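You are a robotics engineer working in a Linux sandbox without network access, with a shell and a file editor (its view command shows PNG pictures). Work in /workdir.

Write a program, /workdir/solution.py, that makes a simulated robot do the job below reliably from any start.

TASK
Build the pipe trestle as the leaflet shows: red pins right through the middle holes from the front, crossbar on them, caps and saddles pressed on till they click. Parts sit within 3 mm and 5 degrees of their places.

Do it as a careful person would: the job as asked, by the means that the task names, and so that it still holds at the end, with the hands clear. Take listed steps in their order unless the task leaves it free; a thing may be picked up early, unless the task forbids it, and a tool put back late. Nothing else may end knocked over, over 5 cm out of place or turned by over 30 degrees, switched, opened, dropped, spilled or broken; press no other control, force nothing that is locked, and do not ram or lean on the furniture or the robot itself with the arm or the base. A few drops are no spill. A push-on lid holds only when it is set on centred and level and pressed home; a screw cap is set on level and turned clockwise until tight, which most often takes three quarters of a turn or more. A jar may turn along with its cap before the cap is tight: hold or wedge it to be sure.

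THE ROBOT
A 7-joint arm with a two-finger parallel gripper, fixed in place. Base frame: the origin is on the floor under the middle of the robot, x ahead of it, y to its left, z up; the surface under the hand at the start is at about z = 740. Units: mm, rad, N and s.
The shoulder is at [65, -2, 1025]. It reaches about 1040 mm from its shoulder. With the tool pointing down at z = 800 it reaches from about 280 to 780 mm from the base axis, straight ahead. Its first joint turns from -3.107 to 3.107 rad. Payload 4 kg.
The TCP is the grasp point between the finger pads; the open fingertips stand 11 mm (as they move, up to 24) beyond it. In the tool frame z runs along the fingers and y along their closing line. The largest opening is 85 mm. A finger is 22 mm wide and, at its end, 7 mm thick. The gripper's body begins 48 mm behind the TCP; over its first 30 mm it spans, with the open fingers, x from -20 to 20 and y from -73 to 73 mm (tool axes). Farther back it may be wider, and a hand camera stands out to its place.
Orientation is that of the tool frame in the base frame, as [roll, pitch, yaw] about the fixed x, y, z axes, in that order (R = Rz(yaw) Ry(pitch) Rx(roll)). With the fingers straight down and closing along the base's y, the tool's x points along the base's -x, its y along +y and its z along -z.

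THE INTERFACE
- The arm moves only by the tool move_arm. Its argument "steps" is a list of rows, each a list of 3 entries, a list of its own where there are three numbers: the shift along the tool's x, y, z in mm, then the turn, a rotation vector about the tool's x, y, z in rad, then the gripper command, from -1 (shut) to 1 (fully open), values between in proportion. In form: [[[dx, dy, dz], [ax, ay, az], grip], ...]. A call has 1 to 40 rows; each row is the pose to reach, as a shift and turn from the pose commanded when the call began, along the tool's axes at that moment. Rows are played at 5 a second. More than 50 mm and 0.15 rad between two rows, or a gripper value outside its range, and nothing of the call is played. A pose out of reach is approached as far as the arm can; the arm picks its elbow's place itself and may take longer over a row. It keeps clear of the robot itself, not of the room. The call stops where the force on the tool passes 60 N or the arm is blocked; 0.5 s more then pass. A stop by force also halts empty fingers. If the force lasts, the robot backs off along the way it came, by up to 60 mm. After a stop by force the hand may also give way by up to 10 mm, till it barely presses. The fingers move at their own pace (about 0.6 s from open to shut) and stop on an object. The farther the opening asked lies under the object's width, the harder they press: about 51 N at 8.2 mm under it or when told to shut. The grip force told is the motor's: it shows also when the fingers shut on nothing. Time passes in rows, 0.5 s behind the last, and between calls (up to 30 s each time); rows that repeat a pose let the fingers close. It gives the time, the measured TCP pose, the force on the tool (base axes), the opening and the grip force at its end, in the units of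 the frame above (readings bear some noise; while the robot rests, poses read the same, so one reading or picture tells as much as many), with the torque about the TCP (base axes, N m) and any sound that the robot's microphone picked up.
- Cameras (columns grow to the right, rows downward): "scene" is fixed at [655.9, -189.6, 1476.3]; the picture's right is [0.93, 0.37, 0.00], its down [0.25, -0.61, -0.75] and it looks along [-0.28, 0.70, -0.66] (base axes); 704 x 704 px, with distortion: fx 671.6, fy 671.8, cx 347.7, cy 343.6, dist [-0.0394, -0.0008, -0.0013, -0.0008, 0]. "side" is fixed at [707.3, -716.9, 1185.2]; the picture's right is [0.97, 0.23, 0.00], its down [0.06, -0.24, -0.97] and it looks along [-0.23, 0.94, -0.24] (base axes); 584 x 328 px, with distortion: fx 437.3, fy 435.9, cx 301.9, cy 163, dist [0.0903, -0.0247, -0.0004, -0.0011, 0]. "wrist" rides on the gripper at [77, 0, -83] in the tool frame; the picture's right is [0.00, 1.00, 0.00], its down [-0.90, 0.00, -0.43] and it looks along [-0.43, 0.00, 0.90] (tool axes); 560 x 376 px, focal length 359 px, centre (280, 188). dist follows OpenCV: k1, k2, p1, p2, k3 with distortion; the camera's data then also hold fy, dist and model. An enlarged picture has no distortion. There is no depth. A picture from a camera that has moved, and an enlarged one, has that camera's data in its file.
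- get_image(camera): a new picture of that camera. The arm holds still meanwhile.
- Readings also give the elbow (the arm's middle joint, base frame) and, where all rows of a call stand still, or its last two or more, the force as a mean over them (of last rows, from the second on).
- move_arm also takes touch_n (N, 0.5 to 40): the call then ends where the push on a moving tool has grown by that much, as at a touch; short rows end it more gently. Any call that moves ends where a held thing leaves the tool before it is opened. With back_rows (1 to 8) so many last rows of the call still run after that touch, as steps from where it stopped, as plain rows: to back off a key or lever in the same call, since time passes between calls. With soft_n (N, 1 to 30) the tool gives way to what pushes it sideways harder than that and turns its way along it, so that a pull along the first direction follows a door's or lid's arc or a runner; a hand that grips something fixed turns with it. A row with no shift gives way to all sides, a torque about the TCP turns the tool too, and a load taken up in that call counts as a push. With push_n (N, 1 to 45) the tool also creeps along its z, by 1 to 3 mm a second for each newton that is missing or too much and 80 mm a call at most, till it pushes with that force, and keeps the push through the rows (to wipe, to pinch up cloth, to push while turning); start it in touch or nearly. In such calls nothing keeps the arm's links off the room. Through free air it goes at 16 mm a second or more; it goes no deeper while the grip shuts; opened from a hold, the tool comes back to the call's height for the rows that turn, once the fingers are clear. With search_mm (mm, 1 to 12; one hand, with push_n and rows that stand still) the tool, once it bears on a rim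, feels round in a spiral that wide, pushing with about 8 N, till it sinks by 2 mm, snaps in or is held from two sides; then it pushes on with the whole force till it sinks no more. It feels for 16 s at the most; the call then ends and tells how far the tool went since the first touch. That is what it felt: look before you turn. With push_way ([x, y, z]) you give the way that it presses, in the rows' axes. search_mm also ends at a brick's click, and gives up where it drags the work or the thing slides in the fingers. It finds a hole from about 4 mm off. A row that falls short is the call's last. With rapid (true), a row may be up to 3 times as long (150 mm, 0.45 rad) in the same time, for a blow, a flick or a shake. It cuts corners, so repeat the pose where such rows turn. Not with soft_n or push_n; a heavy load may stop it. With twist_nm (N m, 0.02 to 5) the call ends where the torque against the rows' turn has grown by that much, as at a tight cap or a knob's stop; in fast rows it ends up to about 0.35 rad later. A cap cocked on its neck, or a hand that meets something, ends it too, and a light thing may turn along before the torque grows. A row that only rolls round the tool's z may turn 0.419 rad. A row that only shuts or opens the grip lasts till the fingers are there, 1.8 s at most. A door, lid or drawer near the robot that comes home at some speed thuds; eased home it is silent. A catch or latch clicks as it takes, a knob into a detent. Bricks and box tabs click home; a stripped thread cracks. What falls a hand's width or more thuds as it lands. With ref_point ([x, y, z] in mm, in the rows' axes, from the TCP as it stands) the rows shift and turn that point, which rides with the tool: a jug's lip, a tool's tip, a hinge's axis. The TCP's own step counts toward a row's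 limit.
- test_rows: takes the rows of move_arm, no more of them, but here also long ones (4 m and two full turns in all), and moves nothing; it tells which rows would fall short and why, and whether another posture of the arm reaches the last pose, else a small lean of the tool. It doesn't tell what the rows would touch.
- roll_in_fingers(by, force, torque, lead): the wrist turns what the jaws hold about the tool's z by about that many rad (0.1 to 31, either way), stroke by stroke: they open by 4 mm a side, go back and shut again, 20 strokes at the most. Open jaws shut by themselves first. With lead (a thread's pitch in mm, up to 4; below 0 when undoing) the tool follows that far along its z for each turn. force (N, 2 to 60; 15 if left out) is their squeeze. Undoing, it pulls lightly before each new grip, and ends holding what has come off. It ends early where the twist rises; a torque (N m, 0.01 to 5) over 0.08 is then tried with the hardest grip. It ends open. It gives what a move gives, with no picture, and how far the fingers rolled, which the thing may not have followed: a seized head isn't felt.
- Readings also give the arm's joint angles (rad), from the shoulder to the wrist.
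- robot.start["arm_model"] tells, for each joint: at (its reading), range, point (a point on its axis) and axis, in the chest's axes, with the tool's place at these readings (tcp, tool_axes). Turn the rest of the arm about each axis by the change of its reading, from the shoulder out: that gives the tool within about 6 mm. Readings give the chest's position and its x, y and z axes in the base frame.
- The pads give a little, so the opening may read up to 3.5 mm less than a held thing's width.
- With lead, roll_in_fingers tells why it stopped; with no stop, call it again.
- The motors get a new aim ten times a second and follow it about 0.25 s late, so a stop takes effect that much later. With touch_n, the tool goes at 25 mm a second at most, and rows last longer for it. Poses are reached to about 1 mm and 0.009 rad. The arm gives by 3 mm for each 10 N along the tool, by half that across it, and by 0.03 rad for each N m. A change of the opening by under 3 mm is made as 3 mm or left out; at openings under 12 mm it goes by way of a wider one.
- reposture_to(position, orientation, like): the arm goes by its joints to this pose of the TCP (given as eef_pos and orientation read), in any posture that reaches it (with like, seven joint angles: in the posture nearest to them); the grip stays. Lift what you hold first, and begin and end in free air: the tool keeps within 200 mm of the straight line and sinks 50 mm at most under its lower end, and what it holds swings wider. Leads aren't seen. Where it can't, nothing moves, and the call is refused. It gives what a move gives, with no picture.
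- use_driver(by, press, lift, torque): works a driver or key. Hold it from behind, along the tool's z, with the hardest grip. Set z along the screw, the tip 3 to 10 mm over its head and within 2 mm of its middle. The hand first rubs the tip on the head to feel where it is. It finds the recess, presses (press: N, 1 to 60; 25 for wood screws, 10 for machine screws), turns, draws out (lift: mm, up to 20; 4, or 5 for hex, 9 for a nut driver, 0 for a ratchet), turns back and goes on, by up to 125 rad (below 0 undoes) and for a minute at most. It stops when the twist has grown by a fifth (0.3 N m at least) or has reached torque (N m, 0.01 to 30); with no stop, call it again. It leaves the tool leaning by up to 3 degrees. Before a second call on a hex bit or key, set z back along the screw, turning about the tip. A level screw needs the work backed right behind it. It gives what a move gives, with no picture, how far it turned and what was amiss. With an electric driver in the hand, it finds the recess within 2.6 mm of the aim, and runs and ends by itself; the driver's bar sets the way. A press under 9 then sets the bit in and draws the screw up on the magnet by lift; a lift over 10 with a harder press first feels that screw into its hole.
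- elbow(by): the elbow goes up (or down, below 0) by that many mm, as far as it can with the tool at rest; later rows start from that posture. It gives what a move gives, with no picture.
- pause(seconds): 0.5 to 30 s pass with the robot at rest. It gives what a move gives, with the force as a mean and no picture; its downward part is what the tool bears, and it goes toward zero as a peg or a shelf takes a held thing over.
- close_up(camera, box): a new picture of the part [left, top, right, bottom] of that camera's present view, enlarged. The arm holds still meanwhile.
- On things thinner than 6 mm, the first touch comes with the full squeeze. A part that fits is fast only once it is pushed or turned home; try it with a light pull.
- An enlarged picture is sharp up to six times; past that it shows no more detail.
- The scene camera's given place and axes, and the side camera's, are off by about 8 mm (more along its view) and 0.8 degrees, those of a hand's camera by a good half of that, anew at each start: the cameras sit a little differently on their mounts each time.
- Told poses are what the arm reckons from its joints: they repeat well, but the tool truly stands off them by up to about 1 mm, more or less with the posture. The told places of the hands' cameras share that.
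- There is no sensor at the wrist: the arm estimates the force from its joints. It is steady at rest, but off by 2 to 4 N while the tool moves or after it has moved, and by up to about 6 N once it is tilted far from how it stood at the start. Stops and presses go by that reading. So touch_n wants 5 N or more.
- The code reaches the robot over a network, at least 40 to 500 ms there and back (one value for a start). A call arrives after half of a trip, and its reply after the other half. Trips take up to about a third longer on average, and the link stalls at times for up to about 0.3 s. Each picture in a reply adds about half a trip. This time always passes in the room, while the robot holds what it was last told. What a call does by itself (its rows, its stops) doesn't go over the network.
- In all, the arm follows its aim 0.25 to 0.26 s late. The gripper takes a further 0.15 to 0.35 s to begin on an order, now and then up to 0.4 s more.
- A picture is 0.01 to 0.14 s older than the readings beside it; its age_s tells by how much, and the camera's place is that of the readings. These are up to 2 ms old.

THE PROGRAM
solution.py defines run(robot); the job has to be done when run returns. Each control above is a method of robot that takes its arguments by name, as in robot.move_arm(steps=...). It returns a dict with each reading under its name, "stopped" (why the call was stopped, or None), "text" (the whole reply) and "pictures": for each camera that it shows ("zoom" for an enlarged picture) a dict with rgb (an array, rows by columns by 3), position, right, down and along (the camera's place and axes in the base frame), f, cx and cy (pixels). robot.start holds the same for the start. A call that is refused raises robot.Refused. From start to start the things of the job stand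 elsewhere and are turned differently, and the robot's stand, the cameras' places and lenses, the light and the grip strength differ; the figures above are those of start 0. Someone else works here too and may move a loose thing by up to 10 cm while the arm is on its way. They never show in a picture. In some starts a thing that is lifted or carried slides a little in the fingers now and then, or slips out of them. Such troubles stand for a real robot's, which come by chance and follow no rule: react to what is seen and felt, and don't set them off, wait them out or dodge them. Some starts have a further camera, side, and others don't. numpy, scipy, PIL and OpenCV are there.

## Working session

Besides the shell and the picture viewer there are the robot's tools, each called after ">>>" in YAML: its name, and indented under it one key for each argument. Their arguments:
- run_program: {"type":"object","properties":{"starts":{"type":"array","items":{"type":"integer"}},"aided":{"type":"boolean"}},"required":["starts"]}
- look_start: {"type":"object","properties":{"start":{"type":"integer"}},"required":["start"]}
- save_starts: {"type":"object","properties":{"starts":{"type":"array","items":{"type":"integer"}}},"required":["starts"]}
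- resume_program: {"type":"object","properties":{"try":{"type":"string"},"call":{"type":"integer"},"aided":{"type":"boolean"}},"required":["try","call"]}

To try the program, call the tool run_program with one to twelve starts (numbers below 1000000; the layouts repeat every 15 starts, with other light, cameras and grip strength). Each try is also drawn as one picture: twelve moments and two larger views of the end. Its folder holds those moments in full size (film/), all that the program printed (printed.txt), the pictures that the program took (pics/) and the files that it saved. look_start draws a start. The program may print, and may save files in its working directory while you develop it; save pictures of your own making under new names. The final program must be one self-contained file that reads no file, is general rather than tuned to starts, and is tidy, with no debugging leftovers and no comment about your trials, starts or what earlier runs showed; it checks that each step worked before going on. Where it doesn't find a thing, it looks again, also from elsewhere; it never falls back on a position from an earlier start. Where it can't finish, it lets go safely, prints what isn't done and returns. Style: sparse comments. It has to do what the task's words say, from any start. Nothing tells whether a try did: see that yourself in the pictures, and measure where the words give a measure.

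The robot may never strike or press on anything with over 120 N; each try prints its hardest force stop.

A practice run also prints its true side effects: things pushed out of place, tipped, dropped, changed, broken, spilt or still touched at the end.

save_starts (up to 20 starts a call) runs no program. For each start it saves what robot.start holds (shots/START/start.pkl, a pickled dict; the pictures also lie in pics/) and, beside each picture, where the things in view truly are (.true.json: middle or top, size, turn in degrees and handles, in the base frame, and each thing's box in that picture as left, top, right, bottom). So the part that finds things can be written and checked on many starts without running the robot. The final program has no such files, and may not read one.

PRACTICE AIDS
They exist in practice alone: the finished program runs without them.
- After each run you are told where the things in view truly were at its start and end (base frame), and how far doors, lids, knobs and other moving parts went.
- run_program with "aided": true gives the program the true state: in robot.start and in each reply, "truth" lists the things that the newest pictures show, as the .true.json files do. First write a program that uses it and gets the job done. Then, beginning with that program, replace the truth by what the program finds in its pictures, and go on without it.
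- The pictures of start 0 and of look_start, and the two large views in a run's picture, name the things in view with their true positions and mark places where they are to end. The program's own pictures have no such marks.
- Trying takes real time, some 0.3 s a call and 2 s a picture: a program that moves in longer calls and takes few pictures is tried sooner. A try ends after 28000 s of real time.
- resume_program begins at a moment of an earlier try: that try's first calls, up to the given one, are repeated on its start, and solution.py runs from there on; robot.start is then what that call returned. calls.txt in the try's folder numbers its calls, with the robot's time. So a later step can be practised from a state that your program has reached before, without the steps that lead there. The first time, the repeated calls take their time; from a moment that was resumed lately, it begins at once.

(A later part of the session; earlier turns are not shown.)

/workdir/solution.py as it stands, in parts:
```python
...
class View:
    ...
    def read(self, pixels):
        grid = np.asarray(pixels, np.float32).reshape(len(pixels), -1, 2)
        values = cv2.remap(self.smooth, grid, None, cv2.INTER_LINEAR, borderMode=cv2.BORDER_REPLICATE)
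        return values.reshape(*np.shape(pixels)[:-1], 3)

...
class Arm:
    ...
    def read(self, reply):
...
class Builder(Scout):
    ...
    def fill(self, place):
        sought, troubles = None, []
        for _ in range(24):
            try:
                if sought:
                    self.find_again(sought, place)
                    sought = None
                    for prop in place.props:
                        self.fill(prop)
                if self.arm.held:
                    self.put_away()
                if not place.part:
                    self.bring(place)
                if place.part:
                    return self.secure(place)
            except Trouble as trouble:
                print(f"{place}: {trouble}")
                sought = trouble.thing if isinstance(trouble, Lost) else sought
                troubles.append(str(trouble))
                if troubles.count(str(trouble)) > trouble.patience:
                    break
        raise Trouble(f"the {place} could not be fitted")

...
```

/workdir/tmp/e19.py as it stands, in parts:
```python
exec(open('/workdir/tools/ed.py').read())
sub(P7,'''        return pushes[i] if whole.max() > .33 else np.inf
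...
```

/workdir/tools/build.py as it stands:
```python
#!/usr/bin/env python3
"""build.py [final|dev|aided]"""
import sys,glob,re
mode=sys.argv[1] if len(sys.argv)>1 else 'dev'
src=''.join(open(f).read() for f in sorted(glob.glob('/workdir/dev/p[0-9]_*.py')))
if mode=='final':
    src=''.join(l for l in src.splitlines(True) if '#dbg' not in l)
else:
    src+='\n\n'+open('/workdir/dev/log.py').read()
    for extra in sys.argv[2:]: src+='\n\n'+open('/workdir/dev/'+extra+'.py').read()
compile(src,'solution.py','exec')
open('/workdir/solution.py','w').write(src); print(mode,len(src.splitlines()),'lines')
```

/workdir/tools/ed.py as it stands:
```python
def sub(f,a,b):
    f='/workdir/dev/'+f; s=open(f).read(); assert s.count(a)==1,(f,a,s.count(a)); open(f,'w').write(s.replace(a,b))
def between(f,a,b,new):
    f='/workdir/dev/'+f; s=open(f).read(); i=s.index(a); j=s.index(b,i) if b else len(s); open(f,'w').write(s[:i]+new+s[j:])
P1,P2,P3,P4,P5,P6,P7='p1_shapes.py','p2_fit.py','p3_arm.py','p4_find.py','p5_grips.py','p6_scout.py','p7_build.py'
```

```bash
cd /workdir && cat > /tmp/e21.py <<'EOF'
exec(open('/workdir/tools/ed.py').read())
sub(P7,"""    except Trouble as trouble:
        print(f"Stopped: {trouble}. Not done:", ", ".join(map(str, left)))""","""    except Exception as reason:  # whatever stops the work, the hand still has to let go and get clear
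        print(f"Stopped: {reason}. Not done:", ", ".join(map(str, left)))""")
EOF
python3 /tmp/e21.py && python3 tools/build.py final && tail -16 solution.py && grep -nE "log|dbg|open\(|truth" solution.py | head; md5sum solution.py
```

```text
final 1936 lines
            self.go(self.parked())


def run(robot):
    builder, left = Builder(robot), ["the whole trestle"]
    try:
        builder.prepare()
        left = places_on(builder.foot)
        while left:
            builder.fill(left[0])
            left.pop(0)
    except Exception as reason:  # whatever stops the work, the hand still has to let go and get clear
        print(f"Stopped: {reason}. Not done:", ", ".join(map(str, left)))
    else:
        print("The trestle is built.")
    builder.withdraw()
1038:        mask = cv2.morphologyEx(np.uint8(mask), cv2.MORPH_OPEN, np.ones((5, 5), np.uint8))
8d292c58e02a3033df18c755eb9adb6b  solution.py
```

>>> run_program:
  starts: [207,208,209,210,211,212,213,214,216,217,218,219]

```text
start 207: the program ran to its end; ended at 496 s after 263 calls; force stops 0; side effects: none; picture: runs/038_start207/film.png
truly, at the start (base frame, mm): trestle foot middle [471.0, 344.0, 767.0], turned 46.0 degrees; sleeved crossbar middle [241.0, 511.0, 758.0], turned -149.0 degrees; trestle post middle [167.0, 743.0, 825.0], turned 169.0 degrees; locking pin middle [496.0, 189.0, 755.0], turned -52.0 degrees; trestle post middle [381.0, 611.0, 825.0], turned -133.0 degrees; locking pin middle [533.0, 142.0, 755.0], turned -52.0 degrees; post cap middle [586.0, 256.0, 750.0], turned -167.0 degrees; pipe saddle middle [667.0, 352.0, 755.0], turned -78.0 degrees; post cap middle [607.0, 120.0, 750.0], turned -50.0 degrees; pipe saddle middle [719.0, 293.0,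 755.0], turned -30.0 degrees; pin rest middle [512.0, 163.0, 748.0], turned -52.0 degrees
truly, at the end (base frame, mm): trestle foot middle [471.0, 345.0, 767.0], turned 46.0 degrees; sleeved crossbar middle [472.0, 345.0, 869.0], turned -134.0 degrees; trestle post middle [541.0, 416.0, 837.0], turned 136.0 degrees; locking pin middle [410.0, 265.0, 846.0], turned 45.0 degrees; trestle post middle [401.0, 273.0, 837.0], turned -134.0 degrees; locking pin middle [549.0, 407.0, 846.0], turned 45.0 degrees; post cap middle [401.0, 273.0, 921.0], turned -134.0 degrees; pipe saddle middle [446.0, 320.0, 883.0], turned -134.0 degrees; post cap middle [541.0, 416.0, 921.0], turned 46.0 degrees; pipe saddle middle [496.0, 371.0, 883.0], turned 46.0 degrees; pin rest middle [512.0, 163.0, 748.0], turned -52.0 degrees
truly, parts that move: brown sample box lid flap turns from 90 (shut) to 0 (open) degrees: 0 at the start, 0 to 0 on the way, 0 at the end; brown sample box left lid wing turns from 90 (shut) to 0 (open) degrees: 0 at the start, 0 to 0 on the way, 0 at the end; brown sample box lid turns from 90 (shut) to 0 (open) degrees: 0 at the start, 0 to 0 on the way, 0 at the end; brown sample box right lid wing turns from 90 (shut) to 0 (open) degrees: 0 at the start, 0 to 0 on the way, 0 at the end
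The trestle is built.

start 208: the program ran to its end; ended at 494 s after 287 calls; force stops 0; side effects: none; picture: runs/038_start208/film.png
truly, at the start (base frame, mm): trestle foot middle [364.0, 304.0, 767.0], turned 131.0 degrees; sleeved crossbar middle [140.0, 507.0, 758.0], turned -52.0 degrees; trestle post middle [303.0, 495.0, 825.0], turned -112.0 degrees; locking pin middle [532.0, 128.0, 755.0], turned -46.0 degrees; trestle post middle [314.0, 639.0, 825.0], turned 123.0 degrees; locking pin middle [573.0, 84.0, 755.0], turned -46.0 degrees; post cap middle [488.0, 314.0, 750.0], turned -68.0 degrees; pipe saddle middle [574.0, 304.0, 755.0], turned -44.0 degrees; post cap middle [597.0, 215.0, 750.0], turned -66.0 degrees; pipe saddle middle [684.0, 211.0, 755.0], turned -9.0 degrees; pin rest middle [550.0, 104.0, 748.0], turned -46.0 degrees; leaflet middle [615.0, 530.0, 873.0], turned -41.0 degrees
truly, at the end (base frame, mm): trestle foot middle [364.0, 304.0, 767.0], turned 131.0 degrees; sleeved crossbar middle [363.0, 304.0, 869.0], turned -49.0 degrees; trestle post middle [429.0, 229.0, 837.0], turned -139.0 degrees; locking pin middle [438.0, 236.0, 846.0], turned 132.0 degrees; trestle post middle [298.0, 379.0, 837.0], turned 131.0 degrees; locking pin middle [307.0, 387.0, 846.0], turned 131.0 degrees; post cap middle [429.0, 229.0, 921.0], turned -49.0 degrees; pipe saddle middle [387.0, 277.0, 883.0], turned -48.0 degrees; post cap middle [298.0, 379.0, 921.0], turned -49.0 degrees; pipe saddle middle [339.0, 331.0, 883.0], turned 131.0 degrees; leaflet middle [615.0, 530.0, 873.0], turned -41.0 degrees
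truly, parts that move: brown sample box lid flap turns from 90 (shut) to 0 (open) degrees: 0 at the start, 0 to 0 on the way, 0 at the end; brown sample box left lid wing turns from 90 (shut) to 0 (open) degrees: 0 at the start, 0 to 0 on the way, 0 at the end; brown sample box lid turns from 90 (shut) to 0 (open) degrees: 0 at the start, 0 to 0 on the way, 0 at the end
The trestle is built.

start 209: the program ran to its end; ended at 573 s after 306 calls; force stops 0; side effects: none; picture: runs/038_start209/film.png
truly, at the start (base frame, mm): trestle foot middle [482.0, -4.0, 767.0], turned 84.0 degrees; sleeved crossbar middle [352.0, 208.0, 758.0], turned -104.0 degrees; trestle post middle [584.0, -154.0, 825.0], turned 88.0 degrees; locking pin middle [363.0, -282.0, 755.0], turned -84.0 degrees; trestle post middle [602.0, -40.0, 825.0], turned -133.0 degrees; locking pin middle [369.0, -342.0, 755.0], turned -84.0 degrees; post cap middle [518.0, -252.0, 750.0], turned -102.0 degrees; pipe saddle middle [589.0, -264.0, 755.0], turned -116.0 degrees; post cap middle [500.0, -368.0, 750.0], turned -92.0 degrees; pipe saddle middle [676.0, -367.0, 755.0], turned -157.0 degrees; pin rest middle [362.0, -312.0, 748.0], turned -84.0 degrees; nut carton middle [460.0, -545.0, 749.0], turned -3.0 degrees
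truly, at the end (base frame, mm): trestle foot middle [482.0, -4.0, 767.0], turned 84.0 degrees; sleeved crossbar middle [482.0, -4.0, 869.0], turned -96.0 degrees; trestle post middle [471.0, -104.0, 837.0], turned 84.0 degrees; locking pin middle [483.0, -105.0, 846.0], turned 84.0 degrees; trestle post middle [492.0, 95.0, 837.0], turned -96.0 degrees; locking pin middle [504.0, 94.0, 846.0], turned 101.0 degrees; post cap middle [471.0, -104.0, 921.0], turned -96.0 degrees; pipe saddle middle [478.0, -39.0, 883.0], turned 84.0 degrees; post cap middle [492.0, 95.0, 921.0], turned -96.0 degrees; pipe saddle middle [485.0, 32.0, 883.0], turned -96.0 degrees; leaflet middle [793.0, -28.0, 873.0], turned -107.0 degrees
right pin: the pin slipped out of the fingers
The trestle is built.

start 210: the program ran to its end; ended at 715 s after 318 calls; force stops 0; side effects: none; picture: runs/038_start210/film.png
truly, at the start (base frame, mm): trestle foot middle [503.0, 413.0, 767.0], turned -131.0 degrees; sleeved crossbar middle [372.0, 602.0, 758.0], turned -73.0 degrees; trestle post middle [349.0, 409.0, 825.0], turned -137.0 degrees; locking pin middle [552.0, 274.0, 755.0], turned -59.0 degrees; trestle post middle [191.0, 669.0, 825.0], turned -108.0 degrees; locking pin middle [582.0, 223.0, 755.0], turned -59.0 degrees; post cap middle [592.0, 366.0, 750.0], turned -29.0 degrees; pipe saddle middle [667.0, 394.0, 755.0], turned -46.0 degrees; post cap middle [674.0, 313.0, 750.0], turned 116.0 degrees; pipe saddle middle [756.0, 399.0, 755.0], turned -146.0 degrees
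truly, at the end (base frame, mm): trestle foot middle [503.0, 413.0, 767.0], turned -131.0 degrees; sleeved crossbar middle [504.0, 414.0, 869.0], turned -131.0 degrees; trestle post middle [569.0, 489.0, 837.0], turned -131.0 degrees; locking pin middle [560.0, 497.0, 846.0], turned -131.0 degrees; trestle post middle [438.0, 338.0, 837.0], turned -131.0 degrees; locking pin middle [429.0, 345.0, 846.0], turned -131.0 degrees; post cap middle [569.0, 489.0, 921.0], turned -41.0 degrees; pipe saddle middle [528.0, 441.0, 883.0], turned -131.0 degrees; post cap middle [438.0, 338.0, 921.0], turned 139.0 degrees; pipe saddle middle [481.0, 386.0, 883.0], turned -131.0 degrees; pin rest middle [564.0, 247.0, 748.0], turned -59.0 degrees
truly, parts that move: brown sample box left lid wing turns from 90 (shut) to 0 (open) degrees: 0 at the start, 0 to 0 on the way, 0 at the end; brown sample box lid flap turns from 90 (shut) to 0 (open) degrees: 0 at the start, 0 to 0 on the way, 0 at the end; brown sample box right lid wing turns from 90 (shut) to 0 (open) degrees: 0 at the start, 0 to 0 on the way, 0 at the end; brown sample box lid turns from 90 (shut) to 0 (open) degrees: 0 at the start, 0 to 0 on the way, 0 at the end
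The trestle is built.

start 211: the program ran to its end; ended at 914 s after 432 calls; force stops 0; side effects: none; picture: runs/038_start211/film.png
truly, at the start (base frame, mm): trestle foot middle [368.0, 491.0, 767.0], turned 138.0 degrees; sleeved crossbar middle [106.0, 583.0, 758.0], turned -40.0 degrees; trestle post middle [275.0, 399.0, 825.0], turned -101.0 degrees; locking pin middle [427.0, 222.0, 755.0], turned -65.0 degrees; trestle post middle [269.0, 714.0, 825.0], turned -109.0 degrees; locking pin middle [453.0, 167.0, 755.0], turned -65.0 degrees; post cap middle [549.0, 282.0, 750.0], turned -109.0 degrees; pipe saddle middle [592.0, 421.0, 755.0], turned -64.0 degrees; post cap middle [577.0, 216.0, 750.0], turned -47.0 degrees; pipe saddle middle [685.0, 434.0, 755.0], turned -74.0 degrees; pin rest middle [437.0, 193.0, 748.0], turned -65.0 degrees
truly, at the end (base frame, mm): trestle foot middle [356.0, 481.0, 767.0], turned 143.0 degrees; sleeved crossbar middle [356.0, 482.0, 869.0], turned 143.0 degrees; trestle post middle [437.0, 422.0, 837.0], turned -127.0 degrees; locking pin middle [444.0, 431.0, 846.0], turned 143.0 degrees; trestle post middle [276.0, 541.0, 837.0], turned -127.0 degrees; locking pin middle [283.0, 552.0, 846.0], turned -25.0 degrees; post cap middle [437.0, 422.0, 921.0], turned -126.0 degrees; pipe saddle middle [385.0, 460.0, 883.0], turned -37.0 degrees; post cap middle [276.0, 541.0, 921.0], turned -37.0 degrees; pipe saddle middle [327.0, 503.0, 883.0], turned 143.0 degrees; pin rest middle [437.0, 193.0, 748.0], turned -65.0 degrees
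truly, parts that move: brown sample box lid flap turns from 90 (shut) to 0 (open) degrees: 0 at the start, 0 to 0 on the way, 0 at the end; brown sample box lid turns from 90 (shut) to 0 (open) degrees: 0 at the start, 0 to 0 on the way, 0 at the end; brown sample box left lid wing turns from 90 (shut) to 0 (open) degrees: 0 at the start, 0 to 0 on the way, 0 at the end; brown sample box right lid wing turns from 90 (shut) to 0 (open) degrees: 0 at the start, 0 to 0 on the way, 0 at the end
left pin: the pin slipped out of the fingers
right pin: the pin has swung too far in the fingers
right pin: the pin slipped out of the fingers
crossbar: the crossbar slipped out of the fingers
right cap: the cap could not be gripped
The trestle is built.

start 212: the program ran to its end; ended at 853 s after 437 calls; force stops 0; side effects: none; picture: runs/038_start212/film.png
truly, at the start (base frame, mm): trestle foot middle [509.0, 475.0, 767.0], turned 133.0 degrees; sleeved crossbar middle [214.0, 430.0, 758.0], turned -53.0 degrees; trestle post middle [345.0, 511.0, 825.0], turned -67.0 degrees; locking pin middle [565.0, 180.0, 755.0], turned 161.0 degrees; trestle post middle [388.0, 241.0, 825.0], turned 133.0 degrees; locking pin middle [624.0, 152.0, 755.0], turned -47.0 degrees; post cap middle [692.0, 208.0, 750.0], turned -52.0 degrees; pipe saddle middle [712.0, 345.0, 755.0], turned -33.0 degrees; post cap middle [711.0, 123.0, 750.0], turned -10.0 degrees; pipe saddle middle [784.0, 283.0, 755.0], turned -64.0 degrees
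truly, at the end (base frame, mm): trestle foot middle [508.0, 475.0, 767.0], turned 133.0 degrees; sleeved crossbar middle [508.0, 475.0, 869.0], turned -47.0 degrees; trestle post middle [440.0, 548.0, 837.0], turned -47.0 degrees; locking pin middle [448.0, 556.0, 846.0], turned -47.0 degrees; trestle post middle [576.0, 402.0, 837.0], turned 133.0 degrees; locking pin middle [585.0, 410.0, 846.0], turned -47.0 degrees; post cap middle [576.0, 402.0, 921.0], turned -47.0 degrees; pipe saddle middle [532.0, 448.0, 883.0], turned 133.0 degrees; post cap middle [440.0, 548.0, 921.0], turned 43.0 degrees; pipe saddle middle [483.0, 501.0, 883.0], turned 133.0 degrees
truly, parts that move: brown sample box lid flap turns from 90 (shut) to 0 (open) degrees: 0 at the start, 0 to 0 on the way, 0 at the end; brown sample box lid turns from 90 (shut) to 0 (open) degrees: 0 at the start, 0 to 0 on the way, 0 at the end; brown sample box left lid wing turns from 90 (shut) to 0 (open) degrees: 0 at the start, 0 to 0 on the way, 0 at the end; brown sample box right lid wing turns from 90 (shut) to 0 (open) degrees: 0 at the start, 0 to 0 on the way, 0 at the end
left pin: the pin slipped out of the fingers
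left pin: the pin slipped out of the fingers
left pin: the pin slipped out of the fingers
left pin: the pin slipped out of the fingers
The trestle is built.

start 213: the program ran to its end; ended at 541 s after 269 calls; force stops 0; side effects: none; picture: runs/038_start213/film.png
truly, at the start (base frame, mm): trestle foot middle [552.0, 112.0, 767.0], turned -114.0 degrees; sleeved crossbar middle [375.0, 335.0, 758.0], turned -80.0 degrees; trestle post middle [374.0, -17.0, 825.0], turned -109.0 degrees; locking pin middle [404.0, -174.0, 755.0], turned -100.0 degrees; trestle post middle [575.0, 333.0, 825.0], turned 66.0 degrees; locking pin middle [393.0, -233.0, 755.0], turned -100.0 degrees; post cap middle [548.0, -172.0, 750.0], turned -78.0 degrees; pipe saddle middle [649.0, -168.0, 755.0], turned 179.0 degrees; post cap middle [605.0, -249.0, 750.0], turned -72.0 degrees; pipe saddle middle [689.0, -230.0, 755.0], turned -86.0 degrees
truly, at the end (base frame, mm): trestle foot middle [552.0, 112.0, 767.0], turned -114.0 degrees; sleeved crossbar middle [552.0, 113.0, 869.0], turned -114.0 degrees; trestle post middle [511.0, 21.0, 837.0], turned -114.0 degrees; locking pin middle [583.0, 208.0, 846.0], turned -114.0 degrees; trestle post middle [593.0, 204.0, 837.0], turned -24.0 degrees; locking pin middle [501.0, 26.0, 846.0], turned -114.0 degrees; post cap middle [593.0, 204.0, 921.0], turned -114.0 degrees; pipe saddle middle [568.0, 145.0, 883.0], turned -114.0 degrees; post cap middle [511.0, 21.0, 921.0], turned -114.0 degrees; pipe saddle middle [538.0, 80.0, 883.0], turned 66.0 degrees; leaflet middle [814.0, 35.0, 873.0], turned -81.0 degrees
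truly, parts that move: brown sample box lid flap turns from 90 (shut) to 0 (open) degrees: 0 at the start, 0 to 0 on the way, 0 at the end; brown sample box left lid wing turns from 90 (shut) to 0 (open) degrees: 0 at the start, 0 to 0 on the way, 0 at the end; brown sample box lid turns from 90 (shut) to 0 (open) degrees: 0 at the start, 0 to 0 on the way, 0 at the end; brown sample box right lid wing turns from 90 (shut) to 0 (open) degrees: 0 at the start, 0 to 0 on the way, 0 at the end
The trestle is built.

start 214: the program ran to its end; ended at 771 s after 340 calls; force stops 0; side effects: none; picture: runs/038_start214/film.png
truly, at the start (base frame, mm): trestle foot middle [451.0, 326.0, 767.0], turned 136.0 degrees; sleeved crossbar middle [227.0, 370.0, 758.0], turned 127.0 degrees; trestle post middle [217.0, 266.0, 825.0], turned -104.0 degrees; locking pin middle [545.0, 99.0, 755.0], turned -72.0 degrees; trestle post middle [283.0, 506.0, 825.0], turned 162.0 degrees; locking pin middle [564.0, 42.0, 755.0], turned -72.0 degrees; post cap middle [648.0, 170.0, 750.0], turned 177.0 degrees; pipe saddle middle [687.0, 231.0, 755.0], turned 55.0 degrees; post cap middle [743.0, 181.0, 750.0], turned -73.0 degrees; pipe saddle middle [782.0, 281.0, 755.0], turned -10.0 degrees
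truly, at the end (base frame, mm): trestle foot middle [451.0, 326.0, 767.0], turned 136.0 degrees; sleeved crossbar middle [451.0, 326.0, 869.0], turned -44.0 degrees; trestle post middle [523.0, 257.0, 837.0], turned -134.0 degrees; locking pin middle [532.0, 265.0, 846.0], turned 136.0 degrees; trestle post middle [379.0, 395.0, 837.0], turned 136.0 degrees; locking pin middle [387.0, 403.0, 846.0], turned 136.0 degrees; post cap middle [523.0, 257.0, 921.0], turned 136.0 degrees; pipe saddle middle [477.0, 300.0, 883.0], turned -44.0 degrees; post cap middle [379.0, 395.0, 921.0], turned -44.0 degrees; pipe saddle middle [425.0, 350.0, 883.0], turned 136.0 degrees; leaflet middle [623.0, 521.0, 873.0], turned -47.0 degrees
truly, parts that move: brown sample box lid flap turns from 90 (shut) to 0 (open) degrees: 0 at the start, 0 to 0 on the way, 0 at the end; brown sample box left lid wing turns from 90 (shut) to 0 (open) degrees: 0 at the start, 0 to 0 on the way, 0 at the end; brown sample box right lid wing turns from 90 (shut) to 0 (open) degrees: 0 at the start, 0 to 0 on the way, 0 at the end; brown sample box lid turns from 90 (shut) to 0 (open) degrees: 0 at the start, 0 to 0 on the way, 0 at the end
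crossbar: the crossbar slipped out of the fingers
The trestle is built.

start 216: the program ran to its end; ended at 682 s after 332 calls; force stops 0; side effects: none; picture: runs/038_start216/film.png
truly, at the start (base frame, mm): trestle foot middle [391.0, 511.0, 767.0], turned 131.0 degrees; sleeved crossbar middle [285.0, 441.0, 758.0], turned 128.0 degrees; trestle post middle [599.0, 448.0, 825.0], turned -4.0 degrees; locking pin middle [524.0, 213.0, 755.0], turned -21.0 degrees; trestle post middle [255.0, 373.0, 825.0], turned -114.0 degrees; locking pin middle [580.0, 192.0, 755.0], turned -21.0 degrees; post cap middle [617.0, 290.0, 750.0], turned -35.0 degrees; pipe saddle middle [511.0, 345.0, 755.0], turned -129.0 degrees; post cap middle [731.0, 280.0, 750.0], turned -48.0 degrees; pipe saddle middle [690.0, 362.0, 755.0], turned -70.0 degrees
truly, at the end (base frame, mm): trestle foot middle [391.0, 511.0, 767.0], turned 131.0 degrees; sleeved crossbar middle [391.0, 512.0, 869.0], turned 131.0 degrees; trestle post middle [457.0, 436.0, 837.0], turned 41.0 degrees; locking pin middle [467.0, 444.0, 846.0], turned 130.0 degrees; trestle post middle [325.0, 587.0, 837.0], turned -139.0 degrees; locking pin middle [334.0, 595.0, 846.0], turned 133.0 degrees; post cap middle [457.0, 436.0, 921.0], turned -49.0 degrees; pipe saddle middle [414.0, 484.0, 883.0], turned -49.0 degrees; post cap middle [325.0, 587.0, 921.0], turned -49.0 degrees; pipe saddle middle [367.0, 539.0, 883.0], turned 131.0 degrees
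truly, parts that move: brown sample box lid flap turns from 90 (shut) to 0 (open) degrees: 0 at the start, 0 to 0 on the way, 0 at the end; brown sample box left lid wing turns from 90 (shut) to 0 (open) degrees: 0 at the start, 0 to 0 on the way, 0 at the end; brown sample box right lid wing turns from 90 (shut) to 0 (open) degrees: 0 at the start, 0 to 0 on the way, 0 at the end; brown sample box lid turns from 90 (shut) to 0 (open) degrees: 0 at the start, 0 to 0 on the way, 0 at the end
The trestle is built.

start 217: the program ran to its end; ended at 615 s after 280 calls; force stops 0; side effects: none; picture: runs/038_start217/film.png
truly, at the start (base frame, mm): trestle foot middle [548.0, 97.0, 767.0], turned 67.0 degrees; sleeved crossbar middle [400.0, 275.0, 758.0], turned -86.0 degrees; trestle post middle [363.0, 107.0, 825.0], turned -19.0 degrees; locking pin middle [402.0, -196.0, 755.0], turned -90.0 degrees; trestle post middle [504.0, 296.0, 825.0], turned 148.0 degrees; locking pin middle [402.0, -256.0, 755.0], turned -90.0 degrees; post cap middle [489.0, -240.0, 750.0], turned -118.0 degrees; pipe saddle middle [594.0, -191.0, 755.0], turned -77.0 degrees; post cap middle [471.0, -336.0, 750.0], turned -98.0 degrees; pipe saddle middle [633.0, -321.0, 755.0], turned -97.0 degrees
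truly, at the end (base frame, mm): trestle foot middle [548.0, 97.0, 767.0], turned 67.0 degrees; sleeved crossbar middle [548.0, 98.0, 869.0], turned -113.0 degrees; trestle post middle [508.0, 5.0, 837.0], turned -23.0 degrees; locking pin middle [599.0, 184.0, 846.0], turned 67.0 degrees; trestle post middle [588.0, 189.0, 837.0], turned 67.0 degrees; locking pin middle [519.0, 1.0, 846.0], turned 66.0 degrees; post cap middle [508.0, 5.0, 921.0], turned -114.0 degrees; pipe saddle middle [533.0, 65.0, 883.0], turned 67.0 degrees; post cap middle [588.0, 189.0, 921.0], turned -113.0 degrees; pipe saddle middle [562.0, 131.0, 883.0], turned 67.0 degrees
truly, parts that move: brown sample box lid flap turns from 90 (shut) to 0 (open) degrees: 0 at the start, 0 to 0 on the way, 0 at the end; brown sample box left lid wing turns from 90 (shut) to 0 (open) degrees: 0 at the start, 0 to 0 on the way, 0 at the end; brown sample box lid turns from 90 (shut) to 0 (open) degrees: 0 at the start, 0 to 0 on the way, 0 at the end; brown sample box right lid wing turns from 90 (shut) to 0 (open) degrees: 0 at the start, 0 to 0 on the way, 0 at the end
The trestle is built.

start 218: the program ran to its end; ended at 545 s after 268 calls; force stops 0; side effects: none; picture: runs/038_start218/film.png
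truly, at the start (base frame, mm): trestle foot middle [443.0, 298.0, 767.0], turned 6.0 degrees; sleeved crossbar middle [228.0, 413.0, 758.0], turned -150.0 degrees; trestle post middle [357.0, 552.0, 825.0], turned 101.0 degrees; locking pin middle [474.0, 68.0, 755.0], turned -48.0 degrees; trestle post middle [186.0, 507.0, 825.0], turned -174.0 degrees; locking pin middle [515.0, 23.0, 755.0], turned -48.0 degrees; post cap middle [583.0, 152.0, 750.0], turned 86.0 degrees; pipe saddle middle [688.0, 267.0, 755.0], turned -46.0 degrees; post cap middle [639.0, 236.0, 750.0], turned -19.0 degrees; pipe saddle middle [746.0, 238.0, 755.0], turned -30.0 degrees
truly, at the end (base frame, mm): trestle foot middle [443.0, 298.0, 767.0], turned 6.0 degrees; sleeved crossbar middle [443.0, 298.0, 869.0], turned -174.0 degrees; trestle post middle [343.0, 288.0, 837.0], turned 6.0 degrees; locking pin middle [344.0, 276.0, 846.0], turned 5.0 degrees; trestle post middle [542.0, 309.0, 837.0], turned 96.0 degrees; locking pin middle [544.0, 297.0, 846.0], turned 6.0 degrees; post cap middle [343.0, 288.0, 921.0], turned 96.0 degrees; pipe saddle middle [408.0, 295.0, 883.0], turned 6.0 degrees; post cap middle [542.0, 309.0, 921.0], turned -84.0 degrees; pipe saddle middle [479.0, 303.0, 883.0], turned 6.0 degrees; pin rest middle [492.0, 43.0, 748.0], turned -48.0 degrees
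truly, parts that move: brown sample box lid flap turns from 90 (shut) to 0 (open) degrees: 0 at the start, 0 to 0 on the way, 0 at the end; brown sample box right lid wing turns from 90 (shut) to 0 (open) degrees: 0 at the start, 0 to 0 on the way, 0 at the end
right saddle: the saddle slipped out of the fingers
The trestle is built.

start 219: the program ran to its end; ended at 582 s after 264 calls; force stops 0; side effects: none; picture: runs/038_start219/film.png
truly, at the start (base frame, mm): trestle foot middle [393.0, 294.0, 767.0], turned 14.0 degrees; sleeved crossbar middle [175.0, 486.0, 758.0], turned 10.0 degrees; trestle post middle [67.0, 594.0, 825.0], turned 74.0 degrees; locking pin middle [509.0, 115.0, 755.0], turned -54.0 degrees; trestle post middle [568.0, 408.0, 825.0], turned 155.0 degrees; locking pin middle [545.0, 67.0, 755.0], turned -54.0 degrees; post cap middle [592.0, 257.0, 750.0], turned -46.0 degrees; pipe saddle middle [687.0, 323.0, 755.0], turned -56.0 degrees; post cap middle [671.0, 227.0, 750.0], turned -10.0 degrees; pipe saddle middle [764.0, 271.0, 755.0], turned -32.0 degrees; leaflet middle [555.0, 614.0, 873.0], turned -43.0 degrees; pin rest middle [524.0, 89.0, 748.0], turned -54.0 degrees
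truly, at the end (base frame, mm): trestle foot middle [393.0, 294.0, 767.0], turned 14.0 degrees; sleeved crossbar middle [393.0, 294.0, 869.0], turned 14.0 degrees; trestle post middle [490.0, 318.0, 837.0], turned 14.0 degrees; locking pin middle [298.0, 259.0, 846.0], turned 12.0 degrees; trestle post middle [296.0, 271.0, 837.0], turned 104.0 degrees; locking pin middle [493.0, 306.0, 846.0], turned 13.0 degrees; post cap middle [296.0, 271.0, 921.0], turned 13.0 degrees; pipe saddle middle [358.0, 287.0, 883.0], turned -166.0 degrees; post cap middle [490.0, 318.0, 921.0], turned -77.0 degrees; pipe saddle middle [428.0, 303.0, 883.0], turned 13.0 degrees; pin rest middle [524.0, 89.0, 748.0], turned -54.0 degrees
truly, parts that move: brown sample box lid flap turns from 90 (shut) to 0 (open) degrees: 0 at the start, 0 to 0 on the way, 0 at the end; brown sample box lid turns from 90 (shut) to 0 (open) degrees: 0 at the start, 0 to 0 on the way, 0 at the end
The trestle is built.
```

```bash
cd /workdir && cat tools/check.py; ls runs/038_start211 runs/038_start211/film | head -40; python3 tools/check.py 038 2>&1 | head -40
```

```text
"""check.py RUN : one line per start from printed.txt"""
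import sys,glob
for r in sorted(glob.glob(f'/workdir/runs/{sys.argv[1]}_start*')):
    print(r.split('/')[-1], ' | '.join(open(r+'/printed.txt').read().splitlines())[:400])
runs/038_start211:
calls.txt
film
film.png
pics
printed.txt
solution.py

runs/038_start211/film:
00_0s.png
01_33s.png
02_72s.png
03_102s.png
04_148s.png
05_211s.png
06_299s.png
07_422s.png
08_582s.png
09_684s.png
10_801s.png
11_914s.png
038_start207 The trestle is built.
038_start208 The trestle is built.
038_start209 right pin: the pin slipped out of the fingers | The trestle is built.
038_start210 The trestle is built.
038_start211 left pin: the pin slipped out of the fingers | right pin: the pin has swung too far in the fingers | right pin: the pin slipped out of the fingers | crossbar: the crossbar slipped out of the fingers | right cap: the cap could not be gripped | The trestle is built.
038_start212 left pin: the pin slipped out of the fingers | left pin: the pin slipped out of the fingers | left pin: the pin slipped out of the fingers | left pin: the pin slipped out of the fingers | The trestle is built.
038_start213 The trestle is built.
038_start214 crossbar: the crossbar slipped out of the fingers | The trestle is built.
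038_start216 The trestle is built.
038_start217 The trestle is built.
038_start218 right saddle: the saddle slipped out of the fingers | The trestle is built.
038_start219 The trestle is built.
```

View /workdir/runs/038_start211/film.png

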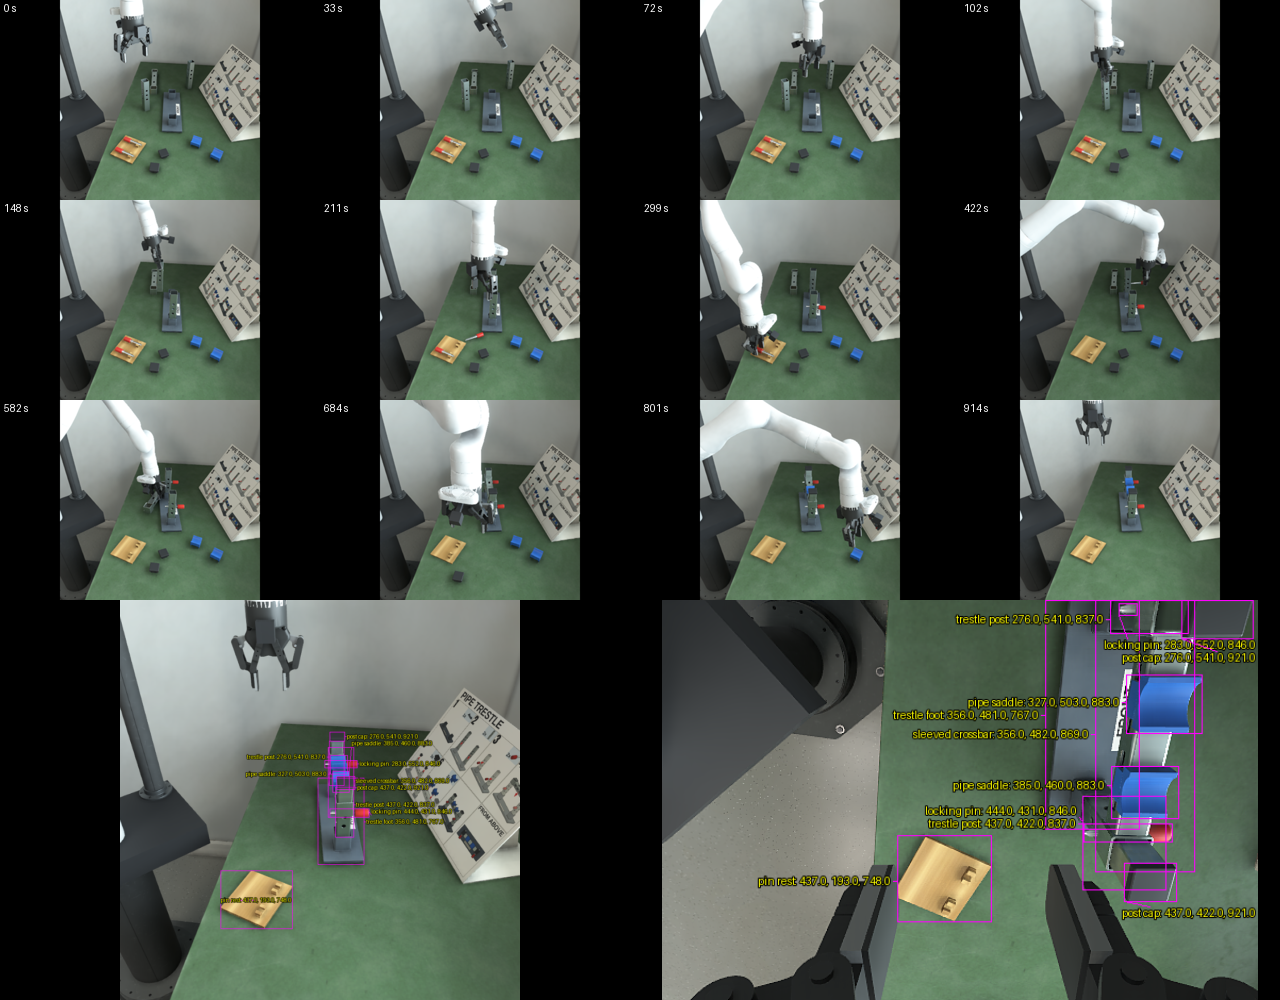

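View /workdir/runs/038_start209/film.png

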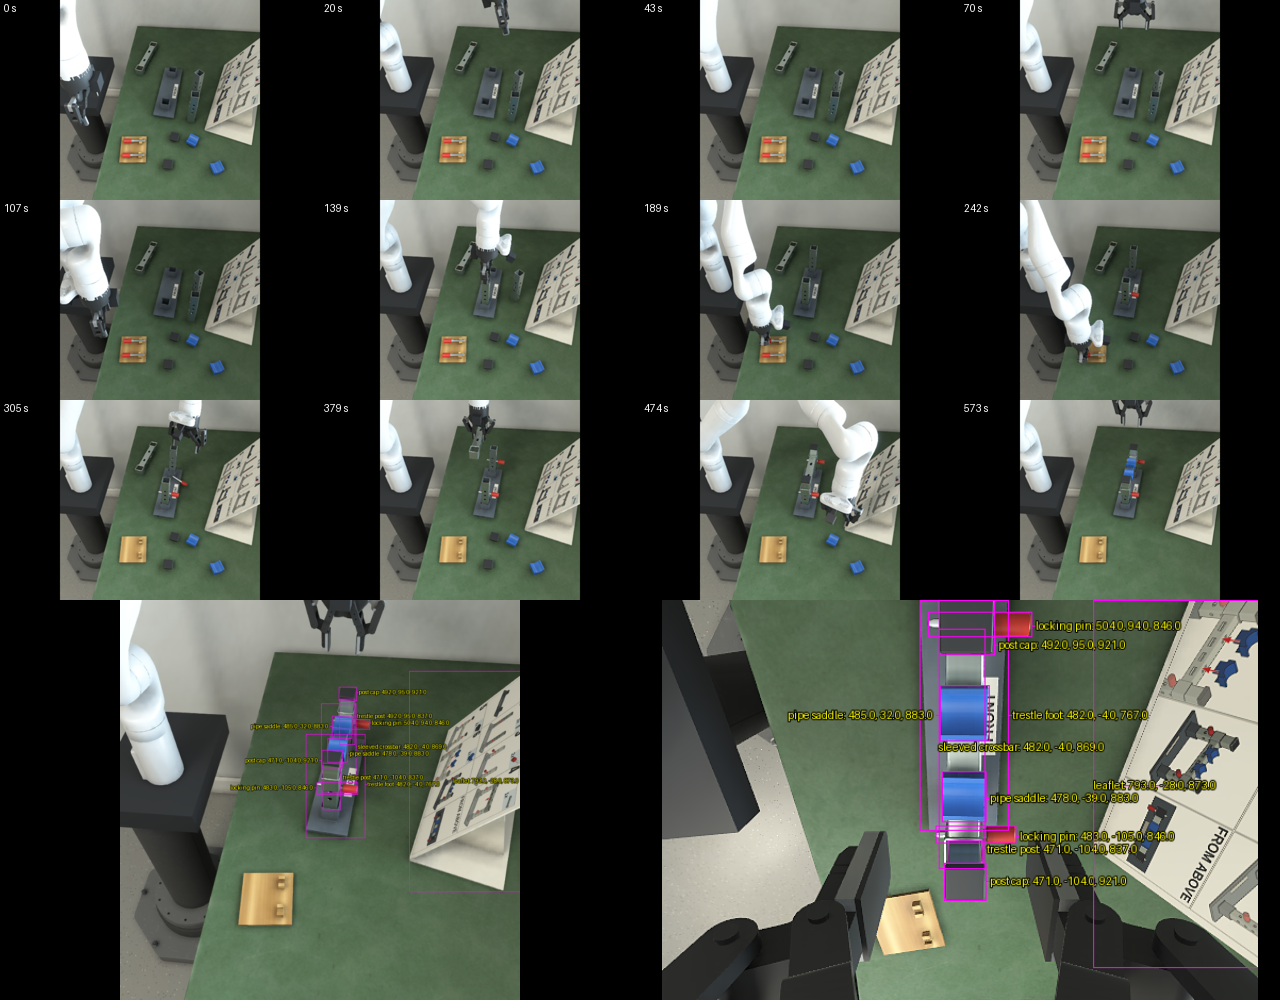

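```bash
cd /workdir && cat > tools/measure.py <<'EOF'
"""Worst offset of each kind from its place, from true end poses: foot, bar, then (kind x y z yaw)."""
import numpy as np
def check(name,foot,parts):
    fx,fy,fa=foot; a=np.radians(fa); R=np.array([[np.cos(a),np.sin(a)],[-np.sin(a),np.cos(a)]])
    goal=dict(bar=(0,0,869,180),post=(100,0,837,90),pin=(100,-11.5,846,None),cap=(100,0,921,90),sad=(36,0,883,180))
    worst={}; sides={}
    for k,x,y,z,t in parts:
        u,v=R@(x-fx,y-fy); gx,gy,gz,sym=goal[k]
        d=np.linalg.norm([abs(u)-gx,v-gy,z-gz]); ang=0 if sym is None else abs((t-fa+sym/2)%sym-sym/2)
        worst[k]=np.maximum(worst.get(k,(0,0)),(d,ang)); sides.setdefault(k,set()).add(np.sign(u))
    ok=all(w[0]<3 and w[1]<5 for w in worst.values()) and all(len(sides[k])==2 for k in ('post','pin','cap','sad'))
    print(name,'OK' if ok else 'OFF',' '.join(f'{k} {w[0]:.1f}mm/{w[1]:.0f}deg' for k,w in worst.items()))
ORDER='bar post pin post pin cap sad cap sad'.split()
def row(text):
    v=[float(s) for s in text.split()]; check(int(v[0]),v[1:4],[(k,*v[4+4*i:8+4*i]) for i,k in enumerate(ORDER)])
if __name__=='__main__':
    import sys
    for l in sys.stdin:
        if l.strip(): row(l)
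EOF
python3 tools/measure.py <<'EOF'
207 471 345 46  472 345 869 -134  541 416 837 136  410 265 846 45  401 273 837 -134  549 407 846 45  401 273 921 -134  446 320 883 -134  541 416 921 46  496 371 883 46
208 364 304 131  363 304 869 -49  429 229 837 -139  438 236 846 132  298 379 837 131  307 387 846 131  429 229 921 -49  387 277 883 -48  298 379 921 -49  339 331 883 131
209 482 -4 84  482 -4 869 -96  471 -104 837 84  483 -105 846 84  492 95 837 -96  504 94 846 101  471 -104 921 -96  478 -39 883 84  492 95 921 -96  485 32 883 -96
210 503 413 -131  504 414 869 -131  569 489 837 -131  560 497 846 -131  438 338 837 -131  429 345 846 -131  569 489 921 -41  528 441 883 -131  438 338 921 139  481 386 883 -131
211 356 481 143  356 482 869 143  437 422 837 -127  444 431 846 143  276 541 837 -127  283 552 846 -25  437 422 921 -126  385 460 883 -37  276 541 921 -37  327 503 883 143
212 508 475 133  508 475 869 -47  440 548 837 -47  448 556 846 -47  576 402 837 133  585 410 846 -47  576 402 921 -47  532 448 883 133  440 548 921 43  483 501 883 133
213 552 112 -114  552 113 869 -114  511 21 837 -114  583 208 846 -114  593 204 837 -24  501 26 846 -114  593 204 921 -114  568 145 883 -114  511 21 921 -114  538 80 883 66
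214 451 326 136  451 326 869 -44  523 257 837 -134  532 265 846 136  379 395 837 136  387 403 846 136  523 257 921 136  477 300 883 -44  379 395 921 -44  425 350 883 136
216 391 511 131  391 512 869 131  457 436 837 41  467 444 846 130  325 587 837 -139  334 595 846 133  457 436 921 -49  414 484 883 -49  325 587 921 -49  367 539 883 131
217 548 97 67  548 98 869 -113  508 5 837 -23  599 184 846 67  588 189 837 67  519 1 846 66  508 5 921 -114  533 65 883 67  588 189 921 -113  562 131 883 67
218 443 298 6  443 298 869 -174  343 288 837 6  344 276 846 5  542 309 837 96  544 297 846 6  343 288 921 96  408 295 883 6  542 309 921 -84  479 303 883 6
219 393 294 14  393 294 869 14  490 318 837 14  298 259 846 12  296 271 837 104  493 306 846 13  296 271 921 13  358 287 883 -166  490 318 921 -77  428 303 883 13
EOF
for s in 207 208 209 210 211 212 213 214 216 217 218 219; do echo -n "$s: "; grep -ci "snap\|click" runs/038_start$s/calls.txt; done; head -5 runs/038_start211/calls.txt | cut -c1-300
```

```text
207 OK bar 1.0mm/0deg post 1.1mm/0deg pin 2.0mm/0deg cap 1.1mm/0deg sad 0.9mm/0deg
208 OK bar 1.0mm/0deg post 0.8mm/0deg pin 0.3mm/0deg cap 0.8mm/0deg sad 1.4mm/1deg
209 OK bar 0.0mm/0deg post 0.8mm/0deg pin 0.3mm/0deg cap 0.8mm/0deg sad 0.8mm/0deg
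210 OK bar 1.4mm/0deg post 0.8mm/0deg pin 1.0mm/0deg cap 0.8mm/0deg sad 1.6mm/0deg
211 OK bar 1.0mm/0deg post 1.6mm/0deg pin 1.6mm/0deg cap 1.6mm/1deg sad 0.7mm/0deg
212 OK bar 0.0mm/0deg post 0.2mm/0deg pin 0.5mm/0deg cap 0.2mm/0deg sad 0.9mm/0deg
213 OK bar 1.0mm/0deg post 0.7mm/0deg pin 0.8mm/0deg cap 0.7mm/0deg sad 1.4mm/0deg
214 OK bar 0.0mm/0deg post 0.5mm/0deg pin 1.1mm/0deg cap 0.5mm/0deg sad 1.0mm/0deg
216 OK bar 1.0mm/0deg post 0.7mm/0deg pin 1.9mm/0deg cap 0.7mm/0deg sad 0.9mm/0deg
217 OK bar 1.0mm/0deg post 0.9mm/0deg pin 1.5mm/0deg cap 0.9mm/1deg sad 1.5mm/0deg
218 OK bar 0.0mm/0deg post 0.7mm/0deg pin 0.8mm/0deg cap 0.7mm/0deg sad 1.3mm/0deg
219 OK bar 0.0mm/0deg post 1.2mm/0deg pin 1.1mm/0deg cap 1.2mm/1deg sad 1.7mm/1deg
207: 0
208: 0
209: 0
210: 0
211: 0
212: 0
213: 0
214: 0
216: 0
217: 0
218: 0
219: 0
1 1.4 s move_arm
2 1.7 s get_image
3 8.1 s move_arm
4 11.7 s move_arm
5 11.9 s get_image
```

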